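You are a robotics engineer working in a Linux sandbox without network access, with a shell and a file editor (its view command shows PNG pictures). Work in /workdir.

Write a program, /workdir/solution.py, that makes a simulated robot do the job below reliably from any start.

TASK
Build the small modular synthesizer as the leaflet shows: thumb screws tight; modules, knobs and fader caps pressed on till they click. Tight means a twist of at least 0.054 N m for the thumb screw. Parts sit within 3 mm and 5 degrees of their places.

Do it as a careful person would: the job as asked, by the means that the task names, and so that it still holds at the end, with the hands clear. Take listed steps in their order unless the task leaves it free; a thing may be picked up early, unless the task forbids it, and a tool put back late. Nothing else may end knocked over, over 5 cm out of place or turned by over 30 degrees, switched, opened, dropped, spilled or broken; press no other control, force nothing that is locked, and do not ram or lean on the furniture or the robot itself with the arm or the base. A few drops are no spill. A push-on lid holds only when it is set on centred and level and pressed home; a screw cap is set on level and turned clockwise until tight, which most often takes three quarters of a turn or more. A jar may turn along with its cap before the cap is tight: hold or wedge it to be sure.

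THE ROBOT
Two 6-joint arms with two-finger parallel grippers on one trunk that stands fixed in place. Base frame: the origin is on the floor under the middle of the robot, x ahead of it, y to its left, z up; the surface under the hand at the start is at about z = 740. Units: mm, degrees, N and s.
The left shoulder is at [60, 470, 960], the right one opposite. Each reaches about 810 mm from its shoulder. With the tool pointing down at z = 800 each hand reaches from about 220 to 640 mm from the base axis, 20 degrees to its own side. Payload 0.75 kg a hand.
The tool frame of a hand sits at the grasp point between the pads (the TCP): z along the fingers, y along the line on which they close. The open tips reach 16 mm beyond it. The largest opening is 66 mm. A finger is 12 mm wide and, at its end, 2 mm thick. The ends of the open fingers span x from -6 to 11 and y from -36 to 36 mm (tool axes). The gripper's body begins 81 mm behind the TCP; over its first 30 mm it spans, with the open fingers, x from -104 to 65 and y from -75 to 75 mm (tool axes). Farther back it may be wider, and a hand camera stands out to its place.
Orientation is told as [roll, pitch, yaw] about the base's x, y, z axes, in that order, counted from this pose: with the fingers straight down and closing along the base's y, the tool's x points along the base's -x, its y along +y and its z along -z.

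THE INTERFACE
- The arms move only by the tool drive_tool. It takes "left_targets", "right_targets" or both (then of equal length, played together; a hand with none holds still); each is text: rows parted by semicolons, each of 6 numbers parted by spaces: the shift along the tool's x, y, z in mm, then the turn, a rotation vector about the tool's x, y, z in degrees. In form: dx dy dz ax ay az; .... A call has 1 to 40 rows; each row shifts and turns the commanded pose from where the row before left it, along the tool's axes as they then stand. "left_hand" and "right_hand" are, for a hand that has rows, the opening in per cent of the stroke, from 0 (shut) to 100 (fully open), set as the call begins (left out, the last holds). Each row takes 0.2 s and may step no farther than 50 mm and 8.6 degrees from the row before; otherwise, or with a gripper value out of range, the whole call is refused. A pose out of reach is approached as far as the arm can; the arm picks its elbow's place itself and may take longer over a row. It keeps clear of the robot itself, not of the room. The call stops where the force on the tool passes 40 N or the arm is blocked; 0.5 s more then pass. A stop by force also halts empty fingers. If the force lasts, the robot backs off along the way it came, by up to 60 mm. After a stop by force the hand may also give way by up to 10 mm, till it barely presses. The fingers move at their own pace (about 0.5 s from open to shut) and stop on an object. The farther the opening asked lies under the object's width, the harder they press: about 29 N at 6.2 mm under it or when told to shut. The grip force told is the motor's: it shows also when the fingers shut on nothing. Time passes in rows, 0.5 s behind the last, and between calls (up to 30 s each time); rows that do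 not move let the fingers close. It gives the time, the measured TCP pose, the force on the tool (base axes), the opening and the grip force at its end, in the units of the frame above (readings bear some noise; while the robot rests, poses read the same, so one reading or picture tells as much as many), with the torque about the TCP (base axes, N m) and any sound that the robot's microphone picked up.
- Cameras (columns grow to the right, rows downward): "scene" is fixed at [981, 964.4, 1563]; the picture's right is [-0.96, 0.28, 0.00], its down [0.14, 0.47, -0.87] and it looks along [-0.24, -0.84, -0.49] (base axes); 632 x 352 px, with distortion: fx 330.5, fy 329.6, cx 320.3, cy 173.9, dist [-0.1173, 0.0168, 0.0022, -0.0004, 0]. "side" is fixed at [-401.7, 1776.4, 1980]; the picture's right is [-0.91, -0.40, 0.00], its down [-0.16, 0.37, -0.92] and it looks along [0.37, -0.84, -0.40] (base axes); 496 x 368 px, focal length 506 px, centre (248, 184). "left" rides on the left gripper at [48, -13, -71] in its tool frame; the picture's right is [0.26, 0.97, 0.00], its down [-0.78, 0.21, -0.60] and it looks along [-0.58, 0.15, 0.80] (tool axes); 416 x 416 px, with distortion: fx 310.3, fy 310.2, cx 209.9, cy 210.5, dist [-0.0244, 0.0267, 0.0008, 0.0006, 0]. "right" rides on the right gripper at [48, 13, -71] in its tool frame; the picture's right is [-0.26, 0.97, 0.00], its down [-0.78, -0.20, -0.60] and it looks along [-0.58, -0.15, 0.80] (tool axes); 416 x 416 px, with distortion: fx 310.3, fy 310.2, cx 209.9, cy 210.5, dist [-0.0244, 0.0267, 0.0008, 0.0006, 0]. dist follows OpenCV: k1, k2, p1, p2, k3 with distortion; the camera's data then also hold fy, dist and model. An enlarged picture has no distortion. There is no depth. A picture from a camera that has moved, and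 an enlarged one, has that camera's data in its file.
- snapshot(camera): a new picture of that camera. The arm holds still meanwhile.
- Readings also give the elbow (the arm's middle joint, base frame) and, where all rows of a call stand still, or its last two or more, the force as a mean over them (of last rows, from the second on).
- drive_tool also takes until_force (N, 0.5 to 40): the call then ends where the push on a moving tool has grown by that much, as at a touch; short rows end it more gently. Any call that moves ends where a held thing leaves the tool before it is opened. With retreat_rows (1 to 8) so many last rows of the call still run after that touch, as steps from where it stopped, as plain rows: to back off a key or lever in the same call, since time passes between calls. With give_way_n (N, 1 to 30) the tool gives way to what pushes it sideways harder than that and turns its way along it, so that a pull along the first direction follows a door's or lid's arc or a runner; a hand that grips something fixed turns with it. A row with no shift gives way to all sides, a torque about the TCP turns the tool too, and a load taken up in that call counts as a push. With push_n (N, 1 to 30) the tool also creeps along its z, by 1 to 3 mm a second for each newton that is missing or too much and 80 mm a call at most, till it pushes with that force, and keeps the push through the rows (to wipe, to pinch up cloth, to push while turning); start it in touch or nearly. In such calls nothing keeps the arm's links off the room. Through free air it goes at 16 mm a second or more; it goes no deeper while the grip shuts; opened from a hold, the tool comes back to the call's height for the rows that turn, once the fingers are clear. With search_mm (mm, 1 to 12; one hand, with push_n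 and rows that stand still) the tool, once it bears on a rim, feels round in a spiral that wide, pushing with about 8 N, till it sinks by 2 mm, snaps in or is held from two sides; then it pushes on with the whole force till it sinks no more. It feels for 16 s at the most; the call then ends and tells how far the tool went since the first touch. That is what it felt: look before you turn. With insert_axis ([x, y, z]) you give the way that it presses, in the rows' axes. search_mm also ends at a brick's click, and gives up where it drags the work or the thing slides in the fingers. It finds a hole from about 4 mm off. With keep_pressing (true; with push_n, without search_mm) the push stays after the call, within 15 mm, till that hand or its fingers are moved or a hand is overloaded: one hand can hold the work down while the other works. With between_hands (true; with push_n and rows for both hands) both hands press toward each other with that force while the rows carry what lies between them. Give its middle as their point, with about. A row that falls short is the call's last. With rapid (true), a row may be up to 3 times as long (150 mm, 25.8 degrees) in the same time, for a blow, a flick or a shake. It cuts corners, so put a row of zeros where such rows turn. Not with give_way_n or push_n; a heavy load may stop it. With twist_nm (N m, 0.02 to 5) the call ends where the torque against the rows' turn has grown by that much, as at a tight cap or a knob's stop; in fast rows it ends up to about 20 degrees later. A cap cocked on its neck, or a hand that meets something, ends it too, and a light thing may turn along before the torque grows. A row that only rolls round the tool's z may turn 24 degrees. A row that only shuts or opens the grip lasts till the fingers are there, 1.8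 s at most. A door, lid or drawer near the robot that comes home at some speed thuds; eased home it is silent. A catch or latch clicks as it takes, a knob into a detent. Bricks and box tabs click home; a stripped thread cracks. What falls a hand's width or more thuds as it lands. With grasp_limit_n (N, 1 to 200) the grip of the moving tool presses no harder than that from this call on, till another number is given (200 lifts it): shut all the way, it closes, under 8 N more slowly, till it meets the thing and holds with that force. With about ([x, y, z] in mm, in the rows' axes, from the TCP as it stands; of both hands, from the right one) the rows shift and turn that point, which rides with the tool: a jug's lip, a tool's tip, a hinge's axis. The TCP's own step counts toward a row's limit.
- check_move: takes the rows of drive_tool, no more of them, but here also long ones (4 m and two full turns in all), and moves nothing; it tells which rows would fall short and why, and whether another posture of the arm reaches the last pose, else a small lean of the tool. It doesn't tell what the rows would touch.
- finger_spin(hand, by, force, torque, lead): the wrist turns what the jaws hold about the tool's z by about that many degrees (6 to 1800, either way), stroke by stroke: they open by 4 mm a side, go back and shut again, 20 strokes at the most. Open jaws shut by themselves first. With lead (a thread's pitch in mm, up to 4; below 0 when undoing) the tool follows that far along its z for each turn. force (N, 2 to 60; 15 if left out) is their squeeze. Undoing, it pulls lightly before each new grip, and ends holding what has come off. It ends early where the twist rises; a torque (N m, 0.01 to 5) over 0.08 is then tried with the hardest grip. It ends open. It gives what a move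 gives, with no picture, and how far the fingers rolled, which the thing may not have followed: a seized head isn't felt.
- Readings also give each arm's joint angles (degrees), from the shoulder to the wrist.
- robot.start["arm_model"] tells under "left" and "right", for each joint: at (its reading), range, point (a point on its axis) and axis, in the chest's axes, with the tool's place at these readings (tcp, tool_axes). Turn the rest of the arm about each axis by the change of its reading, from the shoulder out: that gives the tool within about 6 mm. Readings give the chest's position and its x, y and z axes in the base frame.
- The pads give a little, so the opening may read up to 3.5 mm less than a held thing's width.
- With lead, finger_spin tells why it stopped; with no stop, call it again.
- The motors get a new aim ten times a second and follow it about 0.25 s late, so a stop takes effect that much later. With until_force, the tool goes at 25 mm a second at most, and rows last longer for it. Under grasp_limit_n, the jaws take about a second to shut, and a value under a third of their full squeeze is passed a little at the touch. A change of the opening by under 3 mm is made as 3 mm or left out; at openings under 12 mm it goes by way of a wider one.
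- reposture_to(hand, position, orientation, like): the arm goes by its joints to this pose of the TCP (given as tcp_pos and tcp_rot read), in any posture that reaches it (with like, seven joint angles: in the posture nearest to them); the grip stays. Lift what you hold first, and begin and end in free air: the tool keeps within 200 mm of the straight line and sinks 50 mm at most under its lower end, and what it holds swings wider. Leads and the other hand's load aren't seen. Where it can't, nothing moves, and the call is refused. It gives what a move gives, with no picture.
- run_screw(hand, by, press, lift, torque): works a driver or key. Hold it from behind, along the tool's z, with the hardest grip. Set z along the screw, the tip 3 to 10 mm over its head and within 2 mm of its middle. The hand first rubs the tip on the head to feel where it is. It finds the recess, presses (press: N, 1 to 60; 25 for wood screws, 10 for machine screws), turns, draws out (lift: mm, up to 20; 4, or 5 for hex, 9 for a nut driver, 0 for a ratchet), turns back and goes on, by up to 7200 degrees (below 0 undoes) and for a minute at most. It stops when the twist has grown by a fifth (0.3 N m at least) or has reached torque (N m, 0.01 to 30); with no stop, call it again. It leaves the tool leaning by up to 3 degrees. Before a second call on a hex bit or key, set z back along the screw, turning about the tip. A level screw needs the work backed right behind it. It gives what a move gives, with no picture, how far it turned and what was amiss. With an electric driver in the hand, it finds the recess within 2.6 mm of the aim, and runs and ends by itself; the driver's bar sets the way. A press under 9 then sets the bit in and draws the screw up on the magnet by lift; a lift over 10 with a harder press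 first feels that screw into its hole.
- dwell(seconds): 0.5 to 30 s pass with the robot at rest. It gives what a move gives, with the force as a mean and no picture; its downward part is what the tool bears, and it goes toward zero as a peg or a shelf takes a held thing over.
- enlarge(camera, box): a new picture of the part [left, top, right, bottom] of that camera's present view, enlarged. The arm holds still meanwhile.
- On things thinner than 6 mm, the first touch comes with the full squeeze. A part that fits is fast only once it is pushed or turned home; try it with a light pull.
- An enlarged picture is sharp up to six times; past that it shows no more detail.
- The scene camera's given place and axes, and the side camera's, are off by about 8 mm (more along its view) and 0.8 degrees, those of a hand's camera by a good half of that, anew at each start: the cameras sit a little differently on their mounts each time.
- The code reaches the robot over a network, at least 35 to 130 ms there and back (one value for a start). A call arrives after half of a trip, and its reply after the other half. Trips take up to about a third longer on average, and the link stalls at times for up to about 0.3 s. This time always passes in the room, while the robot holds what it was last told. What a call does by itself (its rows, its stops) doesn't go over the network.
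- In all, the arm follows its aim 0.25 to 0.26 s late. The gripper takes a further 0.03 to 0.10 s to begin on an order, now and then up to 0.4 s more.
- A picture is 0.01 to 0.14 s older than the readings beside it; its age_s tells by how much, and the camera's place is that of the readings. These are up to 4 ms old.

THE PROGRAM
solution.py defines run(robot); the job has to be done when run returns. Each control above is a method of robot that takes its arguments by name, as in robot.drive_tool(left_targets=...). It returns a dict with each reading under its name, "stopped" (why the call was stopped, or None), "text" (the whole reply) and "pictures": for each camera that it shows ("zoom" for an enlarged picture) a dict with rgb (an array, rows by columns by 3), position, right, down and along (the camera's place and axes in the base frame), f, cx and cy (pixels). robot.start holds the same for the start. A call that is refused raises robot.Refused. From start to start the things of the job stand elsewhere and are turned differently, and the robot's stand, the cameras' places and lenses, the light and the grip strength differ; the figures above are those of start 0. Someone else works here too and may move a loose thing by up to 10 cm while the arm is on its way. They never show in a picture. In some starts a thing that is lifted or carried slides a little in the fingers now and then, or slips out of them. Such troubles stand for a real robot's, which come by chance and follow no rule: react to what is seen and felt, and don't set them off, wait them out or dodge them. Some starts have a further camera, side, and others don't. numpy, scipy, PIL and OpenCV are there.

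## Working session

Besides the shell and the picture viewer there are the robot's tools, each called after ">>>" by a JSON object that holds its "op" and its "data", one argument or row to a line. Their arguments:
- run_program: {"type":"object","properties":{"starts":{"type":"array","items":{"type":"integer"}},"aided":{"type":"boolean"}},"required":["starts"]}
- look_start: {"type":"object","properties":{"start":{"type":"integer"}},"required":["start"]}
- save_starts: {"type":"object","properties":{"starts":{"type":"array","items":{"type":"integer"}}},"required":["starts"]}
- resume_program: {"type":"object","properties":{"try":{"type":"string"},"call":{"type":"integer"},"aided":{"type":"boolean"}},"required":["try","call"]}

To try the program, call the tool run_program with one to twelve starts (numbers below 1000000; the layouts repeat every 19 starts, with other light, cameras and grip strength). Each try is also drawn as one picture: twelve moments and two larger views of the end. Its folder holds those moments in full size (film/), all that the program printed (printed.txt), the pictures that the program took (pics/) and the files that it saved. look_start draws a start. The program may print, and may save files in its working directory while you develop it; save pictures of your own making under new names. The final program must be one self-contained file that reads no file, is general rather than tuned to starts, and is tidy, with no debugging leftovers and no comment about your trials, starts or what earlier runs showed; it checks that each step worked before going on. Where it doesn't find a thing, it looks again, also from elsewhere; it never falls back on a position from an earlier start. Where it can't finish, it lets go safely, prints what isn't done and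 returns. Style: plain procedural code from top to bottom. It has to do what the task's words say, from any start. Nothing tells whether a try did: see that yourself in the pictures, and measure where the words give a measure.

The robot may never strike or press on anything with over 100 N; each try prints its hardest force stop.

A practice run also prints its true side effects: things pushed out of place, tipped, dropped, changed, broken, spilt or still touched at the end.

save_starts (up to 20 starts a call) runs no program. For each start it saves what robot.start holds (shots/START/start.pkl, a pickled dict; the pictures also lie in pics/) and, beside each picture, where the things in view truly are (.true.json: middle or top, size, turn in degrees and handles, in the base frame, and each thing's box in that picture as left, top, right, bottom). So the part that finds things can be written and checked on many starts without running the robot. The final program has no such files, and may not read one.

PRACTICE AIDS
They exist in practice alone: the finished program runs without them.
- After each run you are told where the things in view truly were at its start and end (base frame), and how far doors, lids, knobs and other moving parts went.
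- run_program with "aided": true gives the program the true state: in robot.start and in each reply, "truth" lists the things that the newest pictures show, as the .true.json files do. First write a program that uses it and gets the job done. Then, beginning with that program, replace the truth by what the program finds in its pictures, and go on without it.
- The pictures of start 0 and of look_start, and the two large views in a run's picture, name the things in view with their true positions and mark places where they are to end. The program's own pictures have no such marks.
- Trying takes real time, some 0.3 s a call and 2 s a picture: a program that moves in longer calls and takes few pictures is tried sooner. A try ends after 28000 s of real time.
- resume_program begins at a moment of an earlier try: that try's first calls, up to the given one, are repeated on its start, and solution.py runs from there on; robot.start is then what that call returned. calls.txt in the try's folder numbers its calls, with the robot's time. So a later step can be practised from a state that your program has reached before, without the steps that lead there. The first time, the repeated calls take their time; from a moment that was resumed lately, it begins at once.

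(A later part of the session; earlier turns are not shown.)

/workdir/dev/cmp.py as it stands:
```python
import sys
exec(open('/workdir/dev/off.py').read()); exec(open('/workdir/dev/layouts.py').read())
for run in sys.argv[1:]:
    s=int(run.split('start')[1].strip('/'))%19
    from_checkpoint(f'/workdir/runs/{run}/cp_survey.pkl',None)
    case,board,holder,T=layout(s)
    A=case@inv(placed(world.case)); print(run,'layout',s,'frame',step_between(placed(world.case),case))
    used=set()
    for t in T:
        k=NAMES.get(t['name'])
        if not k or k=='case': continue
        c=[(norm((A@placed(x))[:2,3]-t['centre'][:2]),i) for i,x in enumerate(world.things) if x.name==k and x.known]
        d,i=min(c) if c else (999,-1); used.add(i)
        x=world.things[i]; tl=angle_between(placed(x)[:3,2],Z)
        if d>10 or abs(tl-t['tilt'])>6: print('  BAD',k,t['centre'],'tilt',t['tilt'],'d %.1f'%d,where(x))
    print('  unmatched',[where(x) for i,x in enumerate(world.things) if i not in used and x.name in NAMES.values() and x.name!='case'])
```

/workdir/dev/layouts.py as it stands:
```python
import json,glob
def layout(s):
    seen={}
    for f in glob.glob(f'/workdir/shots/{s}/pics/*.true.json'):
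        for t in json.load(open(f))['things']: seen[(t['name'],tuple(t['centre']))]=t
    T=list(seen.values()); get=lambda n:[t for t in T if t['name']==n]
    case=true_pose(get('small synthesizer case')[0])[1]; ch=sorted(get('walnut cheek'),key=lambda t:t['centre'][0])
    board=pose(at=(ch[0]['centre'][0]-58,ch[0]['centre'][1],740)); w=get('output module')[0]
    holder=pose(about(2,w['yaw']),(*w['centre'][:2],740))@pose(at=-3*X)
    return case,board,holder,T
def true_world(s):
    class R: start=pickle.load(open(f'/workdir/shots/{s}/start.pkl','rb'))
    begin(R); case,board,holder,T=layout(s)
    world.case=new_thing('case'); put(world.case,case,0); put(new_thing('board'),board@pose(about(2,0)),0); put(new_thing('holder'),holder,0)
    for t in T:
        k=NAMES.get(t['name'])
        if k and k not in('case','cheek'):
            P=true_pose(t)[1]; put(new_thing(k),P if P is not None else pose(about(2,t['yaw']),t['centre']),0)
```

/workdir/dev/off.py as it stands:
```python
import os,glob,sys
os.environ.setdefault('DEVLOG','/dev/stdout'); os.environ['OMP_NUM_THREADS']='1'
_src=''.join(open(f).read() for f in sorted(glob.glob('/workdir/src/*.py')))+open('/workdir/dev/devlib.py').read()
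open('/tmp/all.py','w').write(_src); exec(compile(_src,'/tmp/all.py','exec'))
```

>>> {"op": "run_program", "data": {
  "starts": [40,45,47,49,50,53,54,74,56,51,42,48],
  "aided": true
}}

```text
start 40: the program ran to its end; ended at 258 s after 179 calls; force stops 0; side effects: none; picture: runs/027_start40/film.png
truly, at the start (base frame, mm): small synthesizer case middle [520.0, 35.0, 762.0], turned -74.0 degrees; walnut cheek middle [538.0, -255.0, 772.0], turned 0.0 degrees; walnut cheek middle [680.0, -264.0, 768.0], turned 104.0 degrees; oscillator module middle [429.0, 328.0, 773.0], turned 1.0 degrees; filter module middle [562.0, 331.0, 773.0], turned 1.0 degrees; envelope module middle [625.0, 332.0, 773.0], turned 1.0 degrees; mixer module middle [360.0, 326.0, 773.0], turned 1.0 degrees; output module middle [498.0, 329.0, 773.0], turned 1.0 degrees; thumb screw middle [505.0, -213.0, 755.0], turned -9.0 degrees; thumb screw middle [475.0, -219.0, 763.0], turned -90.0 degrees; thumb screw middle [504.0, -249.0, 755.0], turned 54.0 degrees; thumb screw middle [475.0, -291.0, 763.0], turned -90.0 degrees; thumb screw middle [503.0, -337.0, 755.0], turned 42.0 degrees; red topped knob middle [356.0, -322.0, 757.0], turned 177.0 degrees; red topped knob middle [430.0, -284.0, 757.0], turned 42.0 degrees; blue topped knob middle [571.0, -256.0, 757.0], turned -166.0 degrees
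truly, at the end (base frame, mm): small synthesizer case middle [520.0, 35.0, 762.0], turned -74.0 degrees; walnut cheek middle [538.0, -255.0, 772.0], turned 0.0 degrees; walnut cheek middle [680.0, -264.0, 768.0], turned 104.0 degrees; oscillator module middle [429.0, 328.0, 773.0], turned 1.0 degrees; filter module middle [562.0, 331.0, 773.0], turned 1.0 degrees; envelope module middle [625.0, 332.0, 773.0], turned 1.0 degrees; mixer module middle [360.0, 326.0, 773.0], turned 1.0 degrees; output module middle [498.0, 329.0, 773.0], turned 1.0 degrees; thumb screw middle [505.0, -213.0, 755.0], turned -9.0 degrees; thumb screw middle [475.0, -219.0, 763.0], turned -90.0 degrees; thumb screw middle [504.0, -249.0, 755.0], turned 54.0 degrees; thumb screw middle [475.0, -291.0, 763.0], turned -90.0 degrees; red topped knob middle [430.0, -284.0, 757.0], turned 42.0 degrees; blue topped knob middle [571.0, -256.0, 757.0], turned -166.0 degrees; blue topped knob middle [441.0, -194.0, 757.0], turned -36.0 degrees; yellow topped knob middle [420.0, -330.0, 757.0], turned -90.0 degrees

start 45: the program ran to its end; ended at 285 s after 199 calls; force stops 0; side effects: none; picture: runs/027_start45/film.png
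truly, at the start (base frame, mm): small synthesizer case middle [433.0, 38.0, 762.0], turned -81.0 degrees; walnut cheek middle [438.0, -255.0, 772.0], turned 0.0 degrees; walnut cheek middle [598.0, -295.0, 751.0], turned 0.0 degrees; oscillator module middle [337.0, 329.0, 773.0], turned 5.0 degrees; filter module middle [470.0, 340.0, 773.0], turned 5.0 degrees; envelope module middle [592.0, 367.0, 763.0], turned 155.0 degrees; mixer module middle [269.0, 324.0, 773.0], turned 5.0 degrees; output module middle [406.0, 335.0, 773.0], turned 5.0 degrees; thumb screw middle [405.0, -305.0, 755.0], turned -3.0 degrees; thumb screw middle [375.0, -219.0, 763.0], turned -90.0 degrees; thumb screw middle [375.0, -255.0, 763.0], turned -90.0 degrees; thumb screw middle [375.0, -291.0, 763.0], turned -90.0 degrees; thumb screw middle [348.0, -172.0, 755.0], turned 146.0 degrees; red topped knob middle [320.0, -280.0, 757.0], turned -90.0 degrees; blue topped knob middle [244.0, -374.0, 748.0], turned 176.0 degrees; blue topped knob middle [320.0, -180.0, 757.0], turned -90.0 degrees
truly, at the end (base frame, mm): small synthesizer case middle [433.0, 38.0, 762.0], turned -81.0 degrees; walnut cheek middle [438.0, -255.0, 772.0], turned 0.0 degrees; walnut cheek middle [598.0, -295.0, 751.0], turned 0.0 degrees; oscillator module middle [337.0, 329.0, 773.0], turned 5.0 degrees; filter module middle [470.0, 340.0, 773.0], turned 5.0 degrees; envelope module middle [592.0, 367.0, 763.0], turned 155.0 degrees; mixer module middle [269.0, 324.0, 773.0], turned 5.0 degrees; output module middle [406.0, 335.0, 773.0], turned 5.0 degrees; thumb screw middle [375.0, -219.0, 763.0], turned -90.0 degrees; thumb screw middle [375.0, -255.0, 763.0], turned -90.0 degrees; thumb screw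 middle [348.0, -172.0, 755.0], turned 146.0 degrees; red topped knob middle [243.0, -230.0, 757.0], turned 54.0 degrees; red topped knob middle [320.0, -280.0, 757.0], turned -90.0 degrees; blue topped knob middle [244.0, -374.0, 748.0], turned 176.0 degrees; blue topped knob middle [320.0, -180.0, 757.0], turned -90.0 degrees; yellow topped knob middle [320.0, -330.0, 757.0], turned -90.0 degrees

start 47: the program ran to its end; ended at 267 s after 187 calls; force stops 0; side effects: none; picture: runs/027_start47/film.png
truly, at the start (base frame, mm): small synthesizer case middle [492.0, 144.0, 762.0], turned -87.0 degrees; walnut cheek middle [488.0, -155.0, 772.0], turned 0.0 degrees; walnut cheek middle [621.0, -158.0, 763.0], turned 15.0 degrees; oscillator module middle [376.0, 406.0, 773.0], turned 3.0 degrees; filter module middle [508.0, 412.0, 773.0], turned 3.0 degrees; envelope module middle [596.0, 512.0, 759.0], turned -88.0 degrees; mixer module middle [307.0, 403.0, 773.0], turned 3.0 degrees; output module middle [444.0, 409.0, 773.0], turned 3.0 degrees; thumb screw middle [446.0, -76.0, 756.0], turned 155.0 degrees; thumb screw middle [455.0, -216.0, 756.0], turned -131.0 degrees; thumb screw middle [457.0, -116.0, 756.0], turned -141.0 degrees; thumb screw middle [425.0, -191.0, 763.0], turned -90.0 degrees; thumb screw middle [425.0, -227.0, 763.0], turned -90.0 degrees; red topped knob middle [302.0, -154.0, 757.0], turned 0.0 degrees; red topped knob middle [370.0, -180.0, 757.0], turned -90.0 degrees; blue topped knob middle [310.0, -264.0, 748.0], turned 106.0 degrees
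truly, at the end (base frame, mm): small synthesizer case middle [492.0, 144.0, 762.0], turned -87.0 degrees; walnut cheek middle [488.0, -155.0, 772.0], turned 0.0 degrees; walnut cheek middle [621.0, -158.0, 763.0], turned 15.0 degrees; oscillator module middle [376.0, 406.0, 773.0], turned 3.0 degrees; filter module middle [508.0, 412.0, 773.0], turned 3.0 degrees; envelope module middle [596.0, 512.0, 759.0], turned -88.0 degrees; mixer module middle [307.0, 403.0, 773.0], turned 3.0 degrees; output module middle [444.0, 409.0, 773.0], turned 3.0 degrees; thumb screw middle [455.0, -216.0, 756.0], turned -131.0 degrees; thumb screw middle [457.0, -116.0, 756.0], turned -141.0 degrees; thumb screw middle [425.0, -191.0, 763.0], turned -90.0 degrees; thumb screw middle [425.0, -227.0, 763.0], turned -90.0 degrees; red topped knob middle [370.0, -180.0, 757.0], turned -90.0 degrees; blue topped knob middle [310.0, -264.0, 748.0], turned 106.0 degrees; yellow topped knob middle [370.0, -230.0, 757.0], turned -90.0 degrees; green fader cap middle [376.0, -268.0, 746.0], turned -152.0 degrees

start 49: the program ran to its end; ended at 272 s after 189 calls; force stops 0; side effects: none; picture: runs/027_start49/film.png
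truly, at the start (base frame, mm): small synthesizer case middle [460.0, 87.0, 762.0], turned -94.0 degrees; walnut cheek middle [438.0, -205.0, 772.0], turned 0.0 degrees; walnut cheek middle [560.0, -196.0, 748.0], turned -1.0 degrees; oscillator module middle [329.0, 360.0, 773.0], turned 0.0 degrees; filter module middle [462.0, 360.0, 773.0], turned 0.0 degrees; envelope module middle [526.0, 360.0, 773.0], turned 0.0 degrees; mixer module middle [260.0, 360.0, 773.0], turned 0.0 degrees; output module middle [398.0, 360.0, 773.0], turned 0.0 degrees; thumb screw middle [375.0, -133.0, 763.0], turned -90.0 degrees; thumb screw middle [404.0, -165.0, 756.0], turned -73.0 degrees; thumb screw middle [344.0, -247.0, 756.0], turned 115.0 degrees; thumb screw middle [403.0, -127.0, 756.0], turned 103.0 degrees; thumb screw middle [375.0, -277.0, 763.0], turned -90.0 degrees; red topped knob middle [320.0, -230.0, 757.0], turned -90.0 degrees; blue topped knob middle [516.0, -318.0, 748.0], turned -180.0 degrees; blue topped knob middle [338.0, -140.0, 757.0], turned 41.0 degrees
truly, at the end (base frame, mm): small synthesizer case middle [460.0, 87.0, 762.0], turned -94.0 degrees; walnut cheek middle [438.0, -205.0, 772.0], turned 0.0 degrees; walnut cheek middle [560.0, -196.0, 748.0], turned -1.0 degrees; oscillator module middle [329.0, 360.0, 773.0], turned 0.0 degrees; filter module middle [462.0, 360.0, 773.0], turned 0.0 degrees; envelope module middle [526.0, 360.0, 773.0], turned 0.0 degrees; mixer module middle [260.0, 360.0, 773.0], turned 0.0 degrees; output module middle [398.0, 360.0, 773.0], turned 0.0 degrees; thumb screw middle [375.0, -133.0, 763.0], turned -90.0 degrees; thumb screw middle [404.0, -165.0, 756.0], turned -73.0 degrees; thumb screw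 middle [403.0, -127.0, 756.0], turned 103.0 degrees; thumb screw middle [375.0, -277.0, 763.0], turned -90.0 degrees; blue topped knob middle [516.0, -318.0, 748.0], turned -180.0 degrees; blue topped knob middle [338.0, -140.0, 757.0], turned 41.0 degrees; green fader cap middle [470.0, -221.0, 755.0], turned 134.0 degrees; green fader cap middle [408.0, -269.0, 755.0], turned -138.0 degrees

start 50: the program ran to its end; ended at 303 s after 209 calls; force stops 0; side effects: none; picture: runs/027_start50/film.png
truly, at the start (base frame, mm): small synthesizer case middle [450.0, 23.0, 762.0], turned -82.0 degrees; walnut cheek middle [438.0, -255.0, 772.0], turned 0.0 degrees; walnut cheek middle [591.0, -272.0, 763.0], turned -152.0 degrees; oscillator module middle [333.0, 362.0, 773.0], turned -8.0 degrees; filter module middle [465.0, 343.0, 773.0], turned -8.0 degrees; envelope module middle [528.0, 334.0, 773.0], turned -8.0 degrees; mixer module middle [265.0, 372.0, 773.0], turned -8.0 degrees; output module middle [402.0, 352.0, 773.0], turned -8.0 degrees; thumb screw middle [397.0, -190.0, 756.0], turned 176.0 degrees; thumb screw middle [397.0, -254.0, 756.0], turned 168.0 degrees; thumb screw middle [408.0, -340.0, 756.0], turned -101.0 degrees; thumb screw middle [375.0, -291.0, 763.0], turned -90.0 degrees; thumb screw middle [375.0, -327.0, 763.0], turned -90.0 degrees; red topped knob middle [285.0, -231.0, 757.0], turned 120.0 degrees; red topped knob middle [345.0, -280.0, 757.0], turned -178.0 degrees; blue topped knob middle [320.0, -180.0, 757.0], turned -90.0 degrees
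truly, at the end (base frame, mm): small synthesizer case middle [450.0, 23.0, 762.0], turned -82.0 degrees; walnut cheek middle [438.0, -255.0, 772.0], turned 0.0 degrees; walnut cheek middle [591.0, -272.0, 763.0], turned -152.0 degrees; oscillator module middle [333.0, 362.0, 773.0], turned -8.0 degrees; filter module middle [465.0, 343.0, 773.0], turned -8.0 degrees; envelope module middle [528.0, 334.0, 773.0], turned -8.0 degrees; mixer module middle [265.0, 372.0, 773.0], turned -8.0 degrees; output module middle [402.0, 352.0, 773.0], turned -8.0 degrees; thumb screw middle [397.0, -190.0, 756.0], turned 176.0 degrees; thumb screw middle [397.0, -254.0, 756.0], turned 168.0 degrees; thumb screw middle [408.0, -340.0, 756.0], turned -101.0 degrees; thumb screw middle [375.0, -291.0, 763.0], turned -90.0 degrees; thumb screw middle [375.0, -327.0, 763.0], turned -90.0 degrees; red topped knob middle [285.0, -231.0, 757.0], turned 120.0 degrees; red topped knob middle [345.0, -280.0, 757.0], turned -178.0 degrees; blue topped knob middle [271.0, -272.0, 757.0], turned 105.0 degrees

start 53: the program ran to its end; ended at 265 s after 183 calls; force stops 0; side effects: none; picture: runs/027_start53/film.png
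truly, at the start (base frame, mm): small synthesizer case middle [542.0, -68.0, 762.0], turned -103.0 degrees; walnut cheek middle [538.0, -355.0, 772.0], turned 0.0 degrees; walnut cheek middle [668.0, -433.0, 763.0], turned -149.0 degrees; oscillator module middle [430.0, 187.0, 773.0], turned -2.0 degrees; filter module middle [563.0, 183.0, 773.0], turned -2.0 degrees; envelope module middle [627.0, 181.0, 773.0], turned -2.0 degrees; mixer module middle [361.0, 189.0, 773.0], turned -2.0 degrees; output module middle [499.0, 185.0, 773.0], turned -2.0 degrees; thumb screw middle [475.0, -283.0, 763.0], turned -90.0 degrees; thumb screw middle [475.0, -319.0, 763.0], turned -90.0 degrees; thumb screw middle [501.0, -309.0, 756.0], turned -157.0 degrees; thumb screw middle [503.0, -398.0, 756.0], turned -159.0 degrees; thumb screw middle [502.0, -348.0, 756.0], turned 24.0 degrees; red topped knob middle [365.0, -330.0, 757.0], turned -90.0 degrees; red topped knob middle [438.0, -370.0, 757.0], turned -41.0 degrees; blue topped knob middle [365.0, -430.0, 757.0], turned -90.0 degrees
truly, at the end (base frame, mm): small synthesizer case middle [542.0, -68.0, 762.0], turned -103.0 degrees; walnut cheek middle [538.0, -355.0, 772.0], turned 0.0 degrees; walnut cheek middle [668.0, -433.0, 763.0], turned -149.0 degrees; oscillator module middle [430.0, 187.0, 773.0], turned -2.0 degrees; filter module middle [563.0, 183.0, 773.0], turned -2.0 degrees; envelope module middle [627.0, 181.0, 773.0], turned -2.0 degrees; mixer module middle [361.0, 189.0, 773.0], turned -2.0 degrees; output module middle [499.0, 185.0, 773.0], turned -2.0 degrees; thumb screw middle [475.0, -283.0, 763.0], turned -90.0 degrees; thumb screw middle [475.0, -319.0, 763.0], turned -90.0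 degrees; thumb screw middle [501.0, -309.0, 756.0], turned -157.0 degrees; thumb screw middle [503.0, -398.0, 756.0], turned -159.0 degrees; thumb screw middle [502.0, -348.0, 756.0], turned 24.0 degrees; red topped knob middle [365.0, -330.0, 757.0], turned -90.0 degrees; red topped knob middle [438.0, -370.0, 757.0], turned -41.0 degrees; blue topped knob middle [444.0, -276.0, 757.0], turned -101.0 degrees

start 54: the program ran to its end; ended at 268 s after 179 calls; force stops 0; side effects: none; picture: runs/027_start54/film.png
truly, at the start (base frame, mm): small synthesizer case middle [498.0, -10.0, 762.0], turned -97.0 degrees; walnut cheek middle [488.0, -305.0, 772.0], turned 0.0 degrees; walnut cheek middle [652.0, -310.0, 763.0], turned -162.0 degrees; oscillator module middle [384.0, 270.0, 773.0], turned 4.0 degrees; filter module middle [516.0, 279.0, 773.0], turned 4.0 degrees; envelope module middle [580.0, 284.0, 773.0], turned 4.0 degrees; mixer module middle [315.0, 265.0, 773.0], turned 4.0 degrees; output module middle [453.0, 275.0, 773.0], turned 4.0 degrees; thumb screw middle [449.0, -230.0, 756.0], turned -173.0 degrees; thumb screw middle [425.0, -269.0, 763.0], turned -90.0 degrees; thumb screw middle [459.0, -344.0, 756.0], turned -70.0 degrees; thumb screw middle [425.0, -341.0, 763.0], turned -90.0 degrees; thumb screw middle [450.0, -387.0, 756.0], turned 129.0 degrees; red topped knob middle [370.0, -330.0, 757.0], turned -90.0 degrees; blue topped knob middle [360.0, -419.0, 748.0], turned 132.0 degrees; blue topped knob middle [370.0, -230.0, 757.0], turned -90.0 degrees
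truly, at the end (base frame, mm): small synthesizer case middle [498.0, -10.0, 762.0], turned -97.0 degrees; walnut cheek middle [488.0, -305.0, 772.0], turned 0.0 degrees; walnut cheek middle [652.0, -310.0, 763.0], turned -162.0 degrees; oscillator module middle [384.0, 270.0, 773.0], turned 4.0 degrees; filter module middle [516.0, 279.0, 773.0], turned 4.0 degrees; envelope module middle [580.0, 284.0, 773.0], turned 4.0 degrees; mixer module middle [315.0, 265.0, 773.0], turned 4.0 degrees; output module middle [453.0, 275.0, 773.0], turned 4.0 degrees; thumb screw middle [449.0, -230.0, 756.0], turned -173.0 degrees; thumb screw middle [425.0, -269.0, 763.0], turned -90.0 degrees; thumb screw middle [459.0, -344.0, 756.0], turned -70.0 degrees; thumb screw middle [425.0, -341.0, 763.0], turned -90.0 degrees; thumb screw middle [450.0, -387.0, 756.0], turned 129.0 degrees; red topped knob middle [315.0, -280.0, 757.0], turned -90.0 degrees; red topped knob middle [370.0, -330.0, 757.0], turned -90.0 degrees; blue topped knob middle [360.0, -419.0, 748.0], turned 132.0 degrees

start 74: the program ran to its end; ended at 342 s after 274 calls; force stops 0; side effects: none; picture: runs/027_start74/film.png
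truly, at the start (base frame, mm): small synthesizer case middle [420.0, -11.0, 762.0], turned -97.0 degrees; walnut cheek middle [438.0, -305.0, 772.0], turned 0.0 degrees; walnut cheek middle [571.0, -286.0, 748.0], turned -9.0 degrees; oscillator module middle [329.0, 279.0, 773.0], turned 15.0 degrees; filter module middle [457.0, 314.0, 773.0], turned 15.0 degrees; envelope module middle [519.0, 331.0, 773.0], turned 15.0 degrees; mixer module middle [262.0, 261.0, 773.0], turned 15.0 degrees; output module middle [395.0, 297.0, 773.0], turned 15.0 degrees; thumb screw middle [403.0, -383.0, 755.0], turned 61.0 degrees; blue topped knob middle [262.0, -273.0, 757.0], turned -117.0 degrees; blue topped knob middle [320.0, -230.0, 757.0], turned -90.0 degrees; yellow topped knob middle [320.0, -380.0, 757.0], turned -90.0 degrees; white topped knob middle [275.0, -186.0, 748.0], turned -174.0 degrees; green fader cap middle [429.0, -421.0, 748.0], turned -95.0 degrees; green fader cap middle [320.0, -280.0, 757.0], turned -90.0 degrees; knob board middle [380.0, -305.0, 750.0], turned -90.0 degrees
truly, at the end (base frame, mm): small synthesizer case middle [420.0, -11.0, 762.0], turned -97.0 degrees; walnut cheek middle [438.0, -305.0, 772.0], turned 0.0 degrees; walnut cheek middle [571.0, -286.0, 748.0], turned -9.0 degrees; oscillator module middle [329.0, 279.0, 773.0], turned 15.0 degrees; filter module middle [457.0, 314.0, 773.0], turned 15.0 degrees; envelope module middle [519.0, 331.0, 773.0], turned 15.0 degrees; mixer module middle [262.0, 261.0, 773.0], turned 15.0 degrees; output module middle [395.0, 297.0, 773.0], turned 15.0 degrees; thumb screw middle [403.0, -383.0, 755.0], turned 61.0 degrees; thumb screw middle [398.0, -300.0, 755.0], turned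 42.0 degrees; thumb screw middle [400.0, -243.0, 755.0], turned 136.0 degrees; red topped knob middle [253.0, -417.0, 748.0], turned -32.0 degrees; red topped knob middle [316.0, -318.0, 757.0], turned -8.0 degrees; blue topped knob middle [262.0, -273.0, 757.0], turned -117.0 degrees; blue topped knob middle [320.0, -230.0, 757.0], turned -90.0 degrees; yellow topped knob middle [320.0, -380.0, 757.0], turned -90.0 degrees
Mishap: the board is not found
Mishap: the board is not found

start 56: the program ran to its end; ended at 278 s after 187 calls; force stops 0; side effects: none; picture: runs/027_start56/film.png
truly, at the start (base frame, mm): small synthesizer case middle [468.0, 84.0, 762.0], turned -71.0 degrees; walnut cheek middle [488.0, -205.0, 772.0], turned 0.0 degrees; walnut cheek middle [548.0, -272.0, 772.0], turned -179.0 degrees; oscillator module middle [389.0, 340.0, 773.0], turned 0.0 degrees; filter module middle [522.0, 339.0, 773.0], turned 0.0 degrees; envelope module middle [648.0, 358.0, 764.0], turned 90.0 degrees; mixer module middle [320.0, 340.0, 773.0], turned 0.0 degrees; output module middle [458.0, 339.0, 773.0], turned 0.0 degrees; thumb screw middle [425.0, -133.0, 763.0], turned -90.0 degrees; thumb screw middle [456.0, -125.0, 755.0], turned -46.0 degrees; thumb screw middle [425.0, -205.0, 763.0], turned -90.0 degrees; thumb screw middle [425.0, -241.0, 763.0], turned -90.0 degrees; thumb screw middle [425.0, -277.0, 763.0], turned -90.0 degrees; red topped knob middle [315.0, -180.0, 757.0], turned -90.0 degrees; red topped knob middle [392.0, -207.0, 757.0], turned -83.0 degrees; blue topped knob middle [324.0, -322.0, 748.0], turned 3.0 degrees
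truly, at the end (base frame, mm): small synthesizer case middle [468.0, 84.0, 762.0], turned -71.0 degrees; walnut cheek middle [488.0, -205.0, 772.0], turned 0.0 degrees; walnut cheek middle [548.0, -272.0, 772.0], turned -179.0 degrees; oscillator module middle [389.0, 340.0, 773.0], turned 0.0 degrees; filter module middle [522.0, 339.0, 773.0], turned 0.0 degrees; envelope module middle [648.0, 358.0, 764.0], turned 90.0 degrees; mixer module middle [320.0, 340.0, 773.0], turned 0.0 degrees; output module middle [458.0, 339.0, 773.0], turned 0.0 degrees; thumb screw middle [425.0, -205.0, 763.0], turned -90.0 degrees; thumb screw middle [425.0, -241.0, 763.0], turned -90.0 degrees; thumb screw middle [425.0, -277.0, 763.0], turned -90.0 degrees; red topped knob middle [315.0, -180.0, 757.0], turned -90.0 degrees; red topped knob middle [392.0, -207.0, 757.0], turned -83.0 degrees; blue topped knob middle [324.0, -322.0, 748.0], turned 3.0 degrees; blue topped knob middle [370.0, -130.0, 757.0], turned -90.0 degrees; yellow topped knob middle [370.0, -280.0, 757.0], turned -90.0 degrees

start 51: the program ran to its end; ended at 274 s after 189 calls; force stops 0; side effects: none; picture: runs/027_start51/film.png
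truly, at the start (base frame, mm): small synthesizer case middle [419.0, -81.0, 762.0], turned -90.0 degrees; walnut cheek middle [488.0, -355.0, 772.0], turned 0.0 degrees; walnut cheek middle [635.0, -302.0, 763.0], turned -178.0 degrees; oscillator module middle [376.0, 241.0, 773.0], turned 9.0 degrees; filter module middle [507.0, 262.0, 773.0], turned 9.0 degrees; envelope module middle [630.0, 339.0, 759.0], turned -142.0 degrees; mixer module middle [308.0, 230.0, 773.0], turned 9.0 degrees; output module middle [444.0, 252.0, 773.0], turned 9.0 degrees; thumb screw middle [455.0, -363.0, 755.0], turned 80.0 degrees; thumb screw middle [404.0, -360.0, 755.0], turned -168.0 degrees; thumb screw middle [425.0, -391.0, 763.0], turned -90.0 degrees; thumb screw middle [406.0, -430.0, 756.0], turned -8.0 degrees; red topped knob middle [315.0, -330.0, 757.0], turned -90.0 degrees; red topped knob middle [370.0, -380.0, 757.0], turned -90.0 degrees; blue topped knob middle [365.0, -482.0, 748.0], turned 166.0 degrees; blue topped knob middle [370.0, -280.0, 757.0], turned -90.0 degrees
truly, at the end (base frame, mm): small synthesizer case middle [419.0, -81.0, 762.0], turned -90.0 degrees; walnut cheek middle [488.0, -355.0, 772.0], turned 0.0 degrees; walnut cheek middle [635.0, -302.0, 763.0], turned -178.0 degrees; oscillator module middle [376.0, 241.0, 773.0], turned 9.0 degrees; filter module middle [507.0, 262.0, 773.0], turned 9.0 degrees; envelope module middle [630.0, 339.0, 759.0], turned -142.0 degrees; mixer module middle [308.0, 230.0, 773.0], turned 9.0 degrees; output module middle [444.0, 252.0, 773.0], turned 9.0 degrees; thumb screw middle [455.0, -363.0, 755.0], turned 80.0 degrees; thumb screw middle [404.0, -360.0, 755.0], turned -168.0 degrees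; thumb screw middle [425.0, -391.0, 763.0], turned -90.0 degrees; thumb screw middle [406.0, -430.0, 756.0], turned -8.0 degrees; red topped knob middle [315.0, -330.0, 757.0], turned -90.0 degrees; red topped knob middle [370.0, -380.0, 757.0], turned -90.0 degrees; blue topped knob middle [365.0, -482.0, 748.0], turned 166.0 degrees; blue topped knob middle [370.0, -280.0, 757.0], turned -90.0 degrees

start 42: the program ran to its end; ended at 906 s after 565 calls; force stops 0; side effects: none; picture: runs/027_start42/film.png
truly, at the start (base frame, mm): small synthesizer case middle [446.0, -76.0, 762.0], turned -93.0 degrees; walnut cheek middle [438.0, -355.0, 772.0], turned 0.0 degrees; walnut cheek middle [568.0, -396.0, 763.0], turned -149.0 degrees; oscillator module middle [334.0, 240.0, 773.0], turned 8.0 degrees; filter module middle [466.0, 258.0, 773.0], turned 8.0 degrees; envelope module middle [530.0, 267.0, 773.0], turned 8.0 degrees; mixer module middle [266.0, 230.0, 773.0], turned 8.0 degrees; output module middle [403.0, 249.0, 773.0], turned 8.0 degrees; thumb screw middle [375.0, -283.0, 763.0], turned -90.0 degrees; thumb screw middle [375.0, -319.0, 763.0], turned -90.0 degrees; thumb screw middle [375.0, -355.0, 763.0], turned -90.0 degrees; thumb screw middle [375.0, -391.0, 763.0], turned -90.0 degrees; thumb screw middle [375.0, -427.0, 763.0], turned -90.0 degrees; red topped knob middle [247.0, -468.0, 748.0], turned 43.0 degrees; red topped knob middle [330.0, -384.0, 757.0], turned 152.0 degrees; blue topped knob middle [265.0, -430.0, 757.0], turned -90.0 degrees
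truly, at the end (base frame, mm): small synthesizer case middle [446.0, -76.0, 762.0], turned -93.0 degrees; walnut cheek middle [438.0, -355.0, 772.0], turned 0.0 degrees; walnut cheek middle [568.0, -396.0, 763.0], turned -149.0 degrees; oscillator module middle [334.0, 240.0, 773.0], turned 8.0 degrees; filter module middle [466.0, 258.0, 773.0], turned 8.0 degrees; envelope module middle [530.0, 267.0, 773.0], turned 8.0 degrees; mixer module middle [266.0, 230.0, 773.0], turned 8.0 degrees; output module middle [403.0, 249.0, 773.0], turned 8.0 degrees; thumb screw middle [375.0, -283.0, 763.0], turned -90.0 degrees; thumb screw middle [375.0, -319.0, 763.0], turned -90.0 degrees; thumb screw middle [375.0, -355.0, 763.0], turned -90.0 degrees; thumb screw middle [375.0, -391.0, 763.0], turned -90.0 degrees; thumb screw middle [375.0, -427.0, 763.0], turned -90.0 degrees; red topped knob middle [330.0, -384.0, 757.0], turned 152.0 degrees; blue topped knob middle [320.0, -280.0, 757.0], turned -90.0 degrees; yellow topped knob middle [320.0, -430.0, 757.0], turned -90.0 degrees

start 48: the program ran to its end; ended at 352 s after 249 calls; force stops 0; side effects: none; picture: runs/027_start48/film.png
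truly, at the start (base frame, mm): small synthesizer case middle [420.0, 124.0, 762.0], turned -91.0 degrees; walnut cheek middle [488.0, -155.0, 772.0], turned 0.0 degrees; walnut cheek middle [624.0, -81.0, 763.0], turned 0.0 degrees; oscillator module middle [378.0, 467.0, 773.0], turned -6.0 degrees; filter module middle [510.0, 453.0, 773.0], turned -6.0 degrees; envelope module middle [645.0, 466.0, 759.0], turned 111.0 degrees; mixer module middle [310.0, 475.0, 773.0], turned -6.0 degrees; output module middle [447.0, 460.0, 773.0], turned -6.0 degrees; thumb screw middle [425.0, -83.0, 763.0], turned -90.0 degrees; thumb screw middle [425.0, -119.0, 763.0], turned -90.0 degrees; thumb screw middle [457.0, -119.0, 756.0], turned 55.0 degrees; thumb screw middle [425.0, -191.0, 763.0], turned -90.0 degrees; thumb screw middle [444.0, -227.0, 756.0], turned -123.0 degrees; red topped knob middle [290.0, -118.0, 757.0], turned 95.0 degrees; red topped knob middle [370.0, -180.0, 757.0], turned -90.0 degrees; blue topped knob middle [299.0, -227.0, 757.0], turned -178.0 degrees
truly, at the end (base frame, mm): small synthesizer case middle [420.0, 124.0, 762.0], turned -91.0 degrees; walnut cheek middle [488.0, -155.0, 772.0], turned 0.0 degrees; walnut cheek middle [624.0, -81.0, 763.0], turned 0.0 degrees; oscillator module middle [378.0, 467.0, 773.0], turned -6.0 degrees; filter module middle [510.0, 453.0, 773.0], turned -6.0 degrees; envelope module middle [645.0, 466.0, 759.0], turned 111.0 degrees; mixer module middle [310.0, 475.0, 773.0], turned -6.0 degrees; output module middle [447.0, 460.0, 773.0], turned -6.0 degrees; thumb screw middle [425.0, -83.0, 763.0], turned -90.0 degrees; thumb screw middle [425.0, -119.0, 763.0], turned -90.0 degrees; thumb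 screw middle [457.0, -119.0, 756.0], turned 55.0 degrees; red topped knob middle [290.0, -118.0, 757.0], turned 95.0 degrees; red topped knob middle [370.0, -180.0, 757.0], turned -90.0 degrees; blue topped knob middle [299.0, -227.0, 757.0], turned -178.0 degrees; blue topped knob middle [370.0, -80.0, 757.0], turned -90.0 degrees; yellow topped knob middle [370.0, -230.0, 757.0], turned -90.0 degrees
```

```bash
cd /workdir && python3 dev/cmp.py $(cd runs; ls -d 027_start*| grep -v start74) 2>&1 | cut -c1-220; for r in runs/027*; do echo $r $(grep -a "edge" $r/log.txt | head -1) $(grep -a "survey" $r/log.txt | head -2); done; ls -la --time-style=full-iso runs/027*/log.txt | awk '{print $7,$9}'
```

```text
027_start40 layout 2 frame [11.   17.42  0.02 -0.    0.02  0.97]
  unmatched ['red knob [ 335.7 -334.8  757.2] yaw -4.3 tilt 1.1', 'yellow knob [ 399.4 -344.3  757.5] yaw -4.9 tilt 0.9', 'white knob [ 348.4 -193.1  757.3] yaw -4.1 tilt 1.1', 'cap [ 324.5 -383.8  749.3] yaw 81.1 tilt 9
027_start42 layout 4 frame [-4.49  0.84 -0.93  0.15  0.05 -0.17]
  BAD screw [375.0, -319.0, 763.0] tilt 0 d 5.1 screw [ 375.1 -319.9  773.7] yaw -0.2 tilt 6.6
  BAD screw [375.0, -391.0, 763.0] tilt 0 d 40.5 screw [ 372.5 -352.2  773. ] yaw -20.7 tilt 5.2
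  BAD screw [375.0, -427.0, 763.0] tilt 0 d 76.2 screw [ 372.5 -352.2  773. ] yaw -20.7 tilt 5.2
  BAD red knob [330.0, -384.0, 757.0] tilt 0 d 127.4 red knob [ 244.2 -474.2  746.1] yaw -3.9 tilt 2.3
  BAD yellow knob [320.0, -430.0, 757.0] tilt 0 d 999.0 screw [ 376.  -284.3  773.2] yaw 1.2 tilt 5.6
  unmatched ['red knob [0. 0. 0.] yaw 0.0 tilt 0.0', 'blue knob [ 0. -0. -0.] yaw 0.0 tilt 0.0', 'yellow knob [ 0. -0. -0.] yaw 0.0 tilt 0.0', 'white knob [-0.  0. -0.] yaw 0.0 tilt 0.0', 'cap [ 322.  -319.3  768.7] yaw 
027_start45 layout 7 frame [ 0.98  5.56  0.11 -0.   -0.   -0.02]
  unmatched ['red knob [ 242.1 -232.7  757. ] yaw 0.4 tilt 0.6', 'yellow knob [ 318.4 -333.3  757.2] yaw -1.1 tilt 0.4', 'white knob [ 264.4 -183.   757.3] yaw -0.2 tilt 0.3', 'cap [ 285.  -251.1  754.9] yaw 174.8 tilt 8
027_start47 layout 9 frame [12.07  8.79  0.08  0.   -0.01  0.56]
  unmatched ['blue knob [356.1 -88.6 757.2] yaw -3.0 tilt 0.0', 'yellow knob [ 354.9 -238.5  756.6] yaw -0.1 tilt 0.2', 'white knob [389.9 -68.5 757. ] yaw 3.9 tilt 0.2', 'cap [ 360.6 -276.6  745.3] yaw -29.3 tilt 89.8',
027_start48 layout 10 frame [-3.13  2.25  0.17 -0.02  0.01 -0.27]
  unmatched ['red knob [ 292.9 -120.3  757. ] yaw 0.9 tilt 0.8', 'yellow knob [ 372.4 -232.8  757. ] yaw -1.6 tilt 0.5', 'white knob [313.3 -44.3 748.4] yaw -1.3 tilt 0.8', 'cap [ 414.3 -269.7  745.7] yaw -154.7 tilt 88.
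027_start49 layout 11 frame [-7.85 -7.56 -0.01  0.01  0.    0.14]
  BAD screw [403.0, -127.0, 756.0] tilt 90 d 6.0 screw [ 410.4 -125.3  754.2] yaw -178.3 tilt 169.6
  unmatched ['red knob [ 259.9 -186.7  756.7] yaw 2.1 tilt 0.8', 'yellow knob [ 329.6 -273.8  756.8] yaw 0.1 tilt 0.1', 'white knob [ 273.7 -123.8  757.4] yaw -0.8 tilt 0.2', 'cap [ 417.8 -262.5  754.6] yaw -40.9 tilt 89
027_start50 layout 12 frame [ 4.98 -3.44 -0.02  0.01  0.01 -0.46]
  unmatched ['red knob [ 281.5 -228.8  757.2] yaw 2.6 tilt 0.7', 'red knob [ 341.8 -277.4  757.2] yaw 0.2 tilt 1.4', 'blue knob [ 316.3 -177.4  757. ] yaw -7.5 tilt 0.9', 'blue knob [ 267.9 -269.9  757.1] yaw 1.8 tilt 0.
027_start51 layout 13 frame [ 3.49  1.85 -0.02  0.01  0.    0.02]
  unmatched ['blue knob [ 365.5 -281.7  756.1] yaw 0.2 tilt 2.5', 'yellow knob [ 363.7 -333.8  756.7] yaw 2.6 tilt 0.6', 'white knob [ 310.7 -281.8  757.5] yaw -3.6 tilt 0.6', 'cap [ 450.3 -432.   754.7] yaw -131.1 tilt 
027_start53 layout 15 frame [ 2.9   5.14  0.04 -0.01 -0.02  0.11]
  unmatched ['red knob [ 360.  -334.4  756.6] yaw 1.8 tilt 0.5', 'blue knob [ 359.  -434.   757.1] yaw 0.6 tilt 0.9', 'white knob [ 345.4 -272.2  757.5] yaw -3.3 tilt 0.8', 'cap [ 345.4 -471.2  746.2] yaw -132.7 tilt 86.
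027_start54 layout 16 frame [-9.01 -3.25  0.19  0.   -0.01  0.06]
  unmatched ['red knob [ 322.9 -277.5  757.1] yaw 1.0 tilt 0.7', 'red knob [ 377.2 -327.9  756.2] yaw 0.5 tilt 0.8', 'blue knob [ 367.8 -415.7  748. ] yaw -2.6 tilt 1.1', 'blue knob [ 378.3 -227.   757. ] yaw -4.7 tilt 0
027_start56 layout 18 frame [-5.66 -4.8   0.02 -0.01  0.01 -0.04]
  BAD screw [425.0, -241.0, 763.0] tilt 0 d 1.3 screw [ 432.1 -236.6  769.1] yaw -6.5 tilt 9.4
  unmatched ['blue knob [ 376.3 -126.2  757.1] yaw -4.0 tilt 0.7', 'yellow knob [ 377.1 -276.7  756.5] yaw 0.0 tilt 0.4', 'white knob [ 321.1 -126.7  757.4] yaw -1.1 tilt 0.4', 'cap [ 467.2 -312.2  746.3] yaw -177.7 tilt
runs/027_start40 138.8 edge 272.0 0.018 88.0 76.0 257.9 survey True 57.557671443000004 257.9 CHECKPOINT survey call 179
runs/027_start42 140.9 edge 184.0 0.006 56.0 18.652145 905.8 survey True 166.943649634 905.8 CHECKPOINT survey call 565
runs/027_start45 132.2 edge 188.0 0.006 64.244995 12.520675 284.9 survey True 65.271733639 284.9 CHECKPOINT survey call 199
runs/027_start47 142.5 edge 224.0 0.012 88.638565 48.393093 266.9 survey True 62.654122666999996 266.9 CHECKPOINT survey call 187
runs/027_start48 141.2 edge 240.0 0.006 83.0 4.9502363 352.1 survey True 82.070534718 352.1 CHECKPOINT survey call 249
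runs/027_start49 138.3 edge 196.0 -0.0 90.87914 38.534363 272.1 survey True 62.726143022 272.1 CHECKPOINT survey call 189
runs/027_start50 135.9 edge 184.0 -0.006 61.997334 22.161537 302.7 survey True 69.638649167 302.7 CHECKPOINT survey call 209
runs/027_start51 133.4 edge 230.0 -0.012 85.0 1.2161567 274.3 survey True 64.928769489 274.3 CHECKPOINT survey call 189
runs/027_start53 142.2 edge 282.0 -0.0 89.58682 6.5058675 265.3 survey True 59.868027031000004 265.3 CHECKPOINT survey call 183
runs/027_start54 134.3 edge 242.0 -0.006 89.0 31.386257 267.8 survey True 58.568532643000005 267.8 CHECKPOINT survey call 179
runs/027_start56 136.1 edge 240.0 -0.012 90.0 63.98874 278.0 survey True 63.600869433999996 278.0 CHECKPOINT survey call 187
runs/027_start74 172.2 survey False 32.737927393 342.1 survey False 63.110503142
21:23:07.847822454 runs/027_start40/log.txt
21:34:00.391971628 runs/027_start42/log.txt
21:23:00.319822178 runs/027_start45/log.txt
21:22:43.344929443 runs/027_start47/log.txt
21:24:47.707826103 runs/027_start48/log.txt
21:21:53.007819718 runs/027_start49/log.txt
21:22:27.899820993 runs/027_start50/log.txt
21:21:57.735819891 runs/027_start51/log.txt
21:23:10.135822537 runs/027_start53/log.txt
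21:21:34.195819031 runs/027_start54/log.txt
21:23:16.266440141 runs/027_start56/log.txt
21:23:44.546266395 runs/027_start74/log.txt
```

```bash
cd /workdir; grep -a -v "^ *[0-9.]* *\(nudge\|creep\)" runs/027_start74/log.txt | cut -c1-200 | sed -n 1,200p | grep -a -n -i "board\|mishap" | head -20; echo; grep -a -i "board" runs/027_start42/log.txt | cut -c1-220 | head -20
```

```text
98: 133.1 fits board s0.46 a1.03 [ 355. -312.  740.] tilt 0 hz -2 hx -0
107: 144.1 fits board s0.07 a0.01 [ 689. -288.  740.] tilt 0 hz -151 hx 125 | s0.12 a-0.01 [ 730. -375.  740.] tilt 0 hz -117 hx 91
126: 170.0 MISHAP the board is not found

 136.9 fits board s0.55 a1.04 [ 379. -357.  740.] tilt 0 hz -174 hx 0
 139.3 view 37 look case:0.82 board:0.64
 140.9 view 38 look case:0.78 red_module:1.00 green_module:0.47 holder:0.74 board:0.82
 145.2 view 39 look case:0.87 board:0.53
 148.4 view 40 look case:0.54 board:0.68
 151.0 view 42 look case:0.78 board:0.59
 154.1 view 43 look case:0.77 board:0.85
 157.0 view 44 look board:0.90
 160.8 view 46 look case:0.88 board:0.72 cheek:0.93
 163.8 view 47 look case:0.60 board:0.68 cheek:0.77
 169.4 view 49 look board:1.00
 172.6 view 50 look board:0.89
 178.1 view 52 look board:1.00 blue_knob:0.50
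 181.4 view 53 look board:0.96
 184.8 view 55 look board:0.51
 187.6 view 56 look board:0.67
 203.9 view 63 look board:1.00
 211.8 view 66 look board:0.70
 216.4 view 68 look board:1.00
 219.6 view 69 look board:1.00
```

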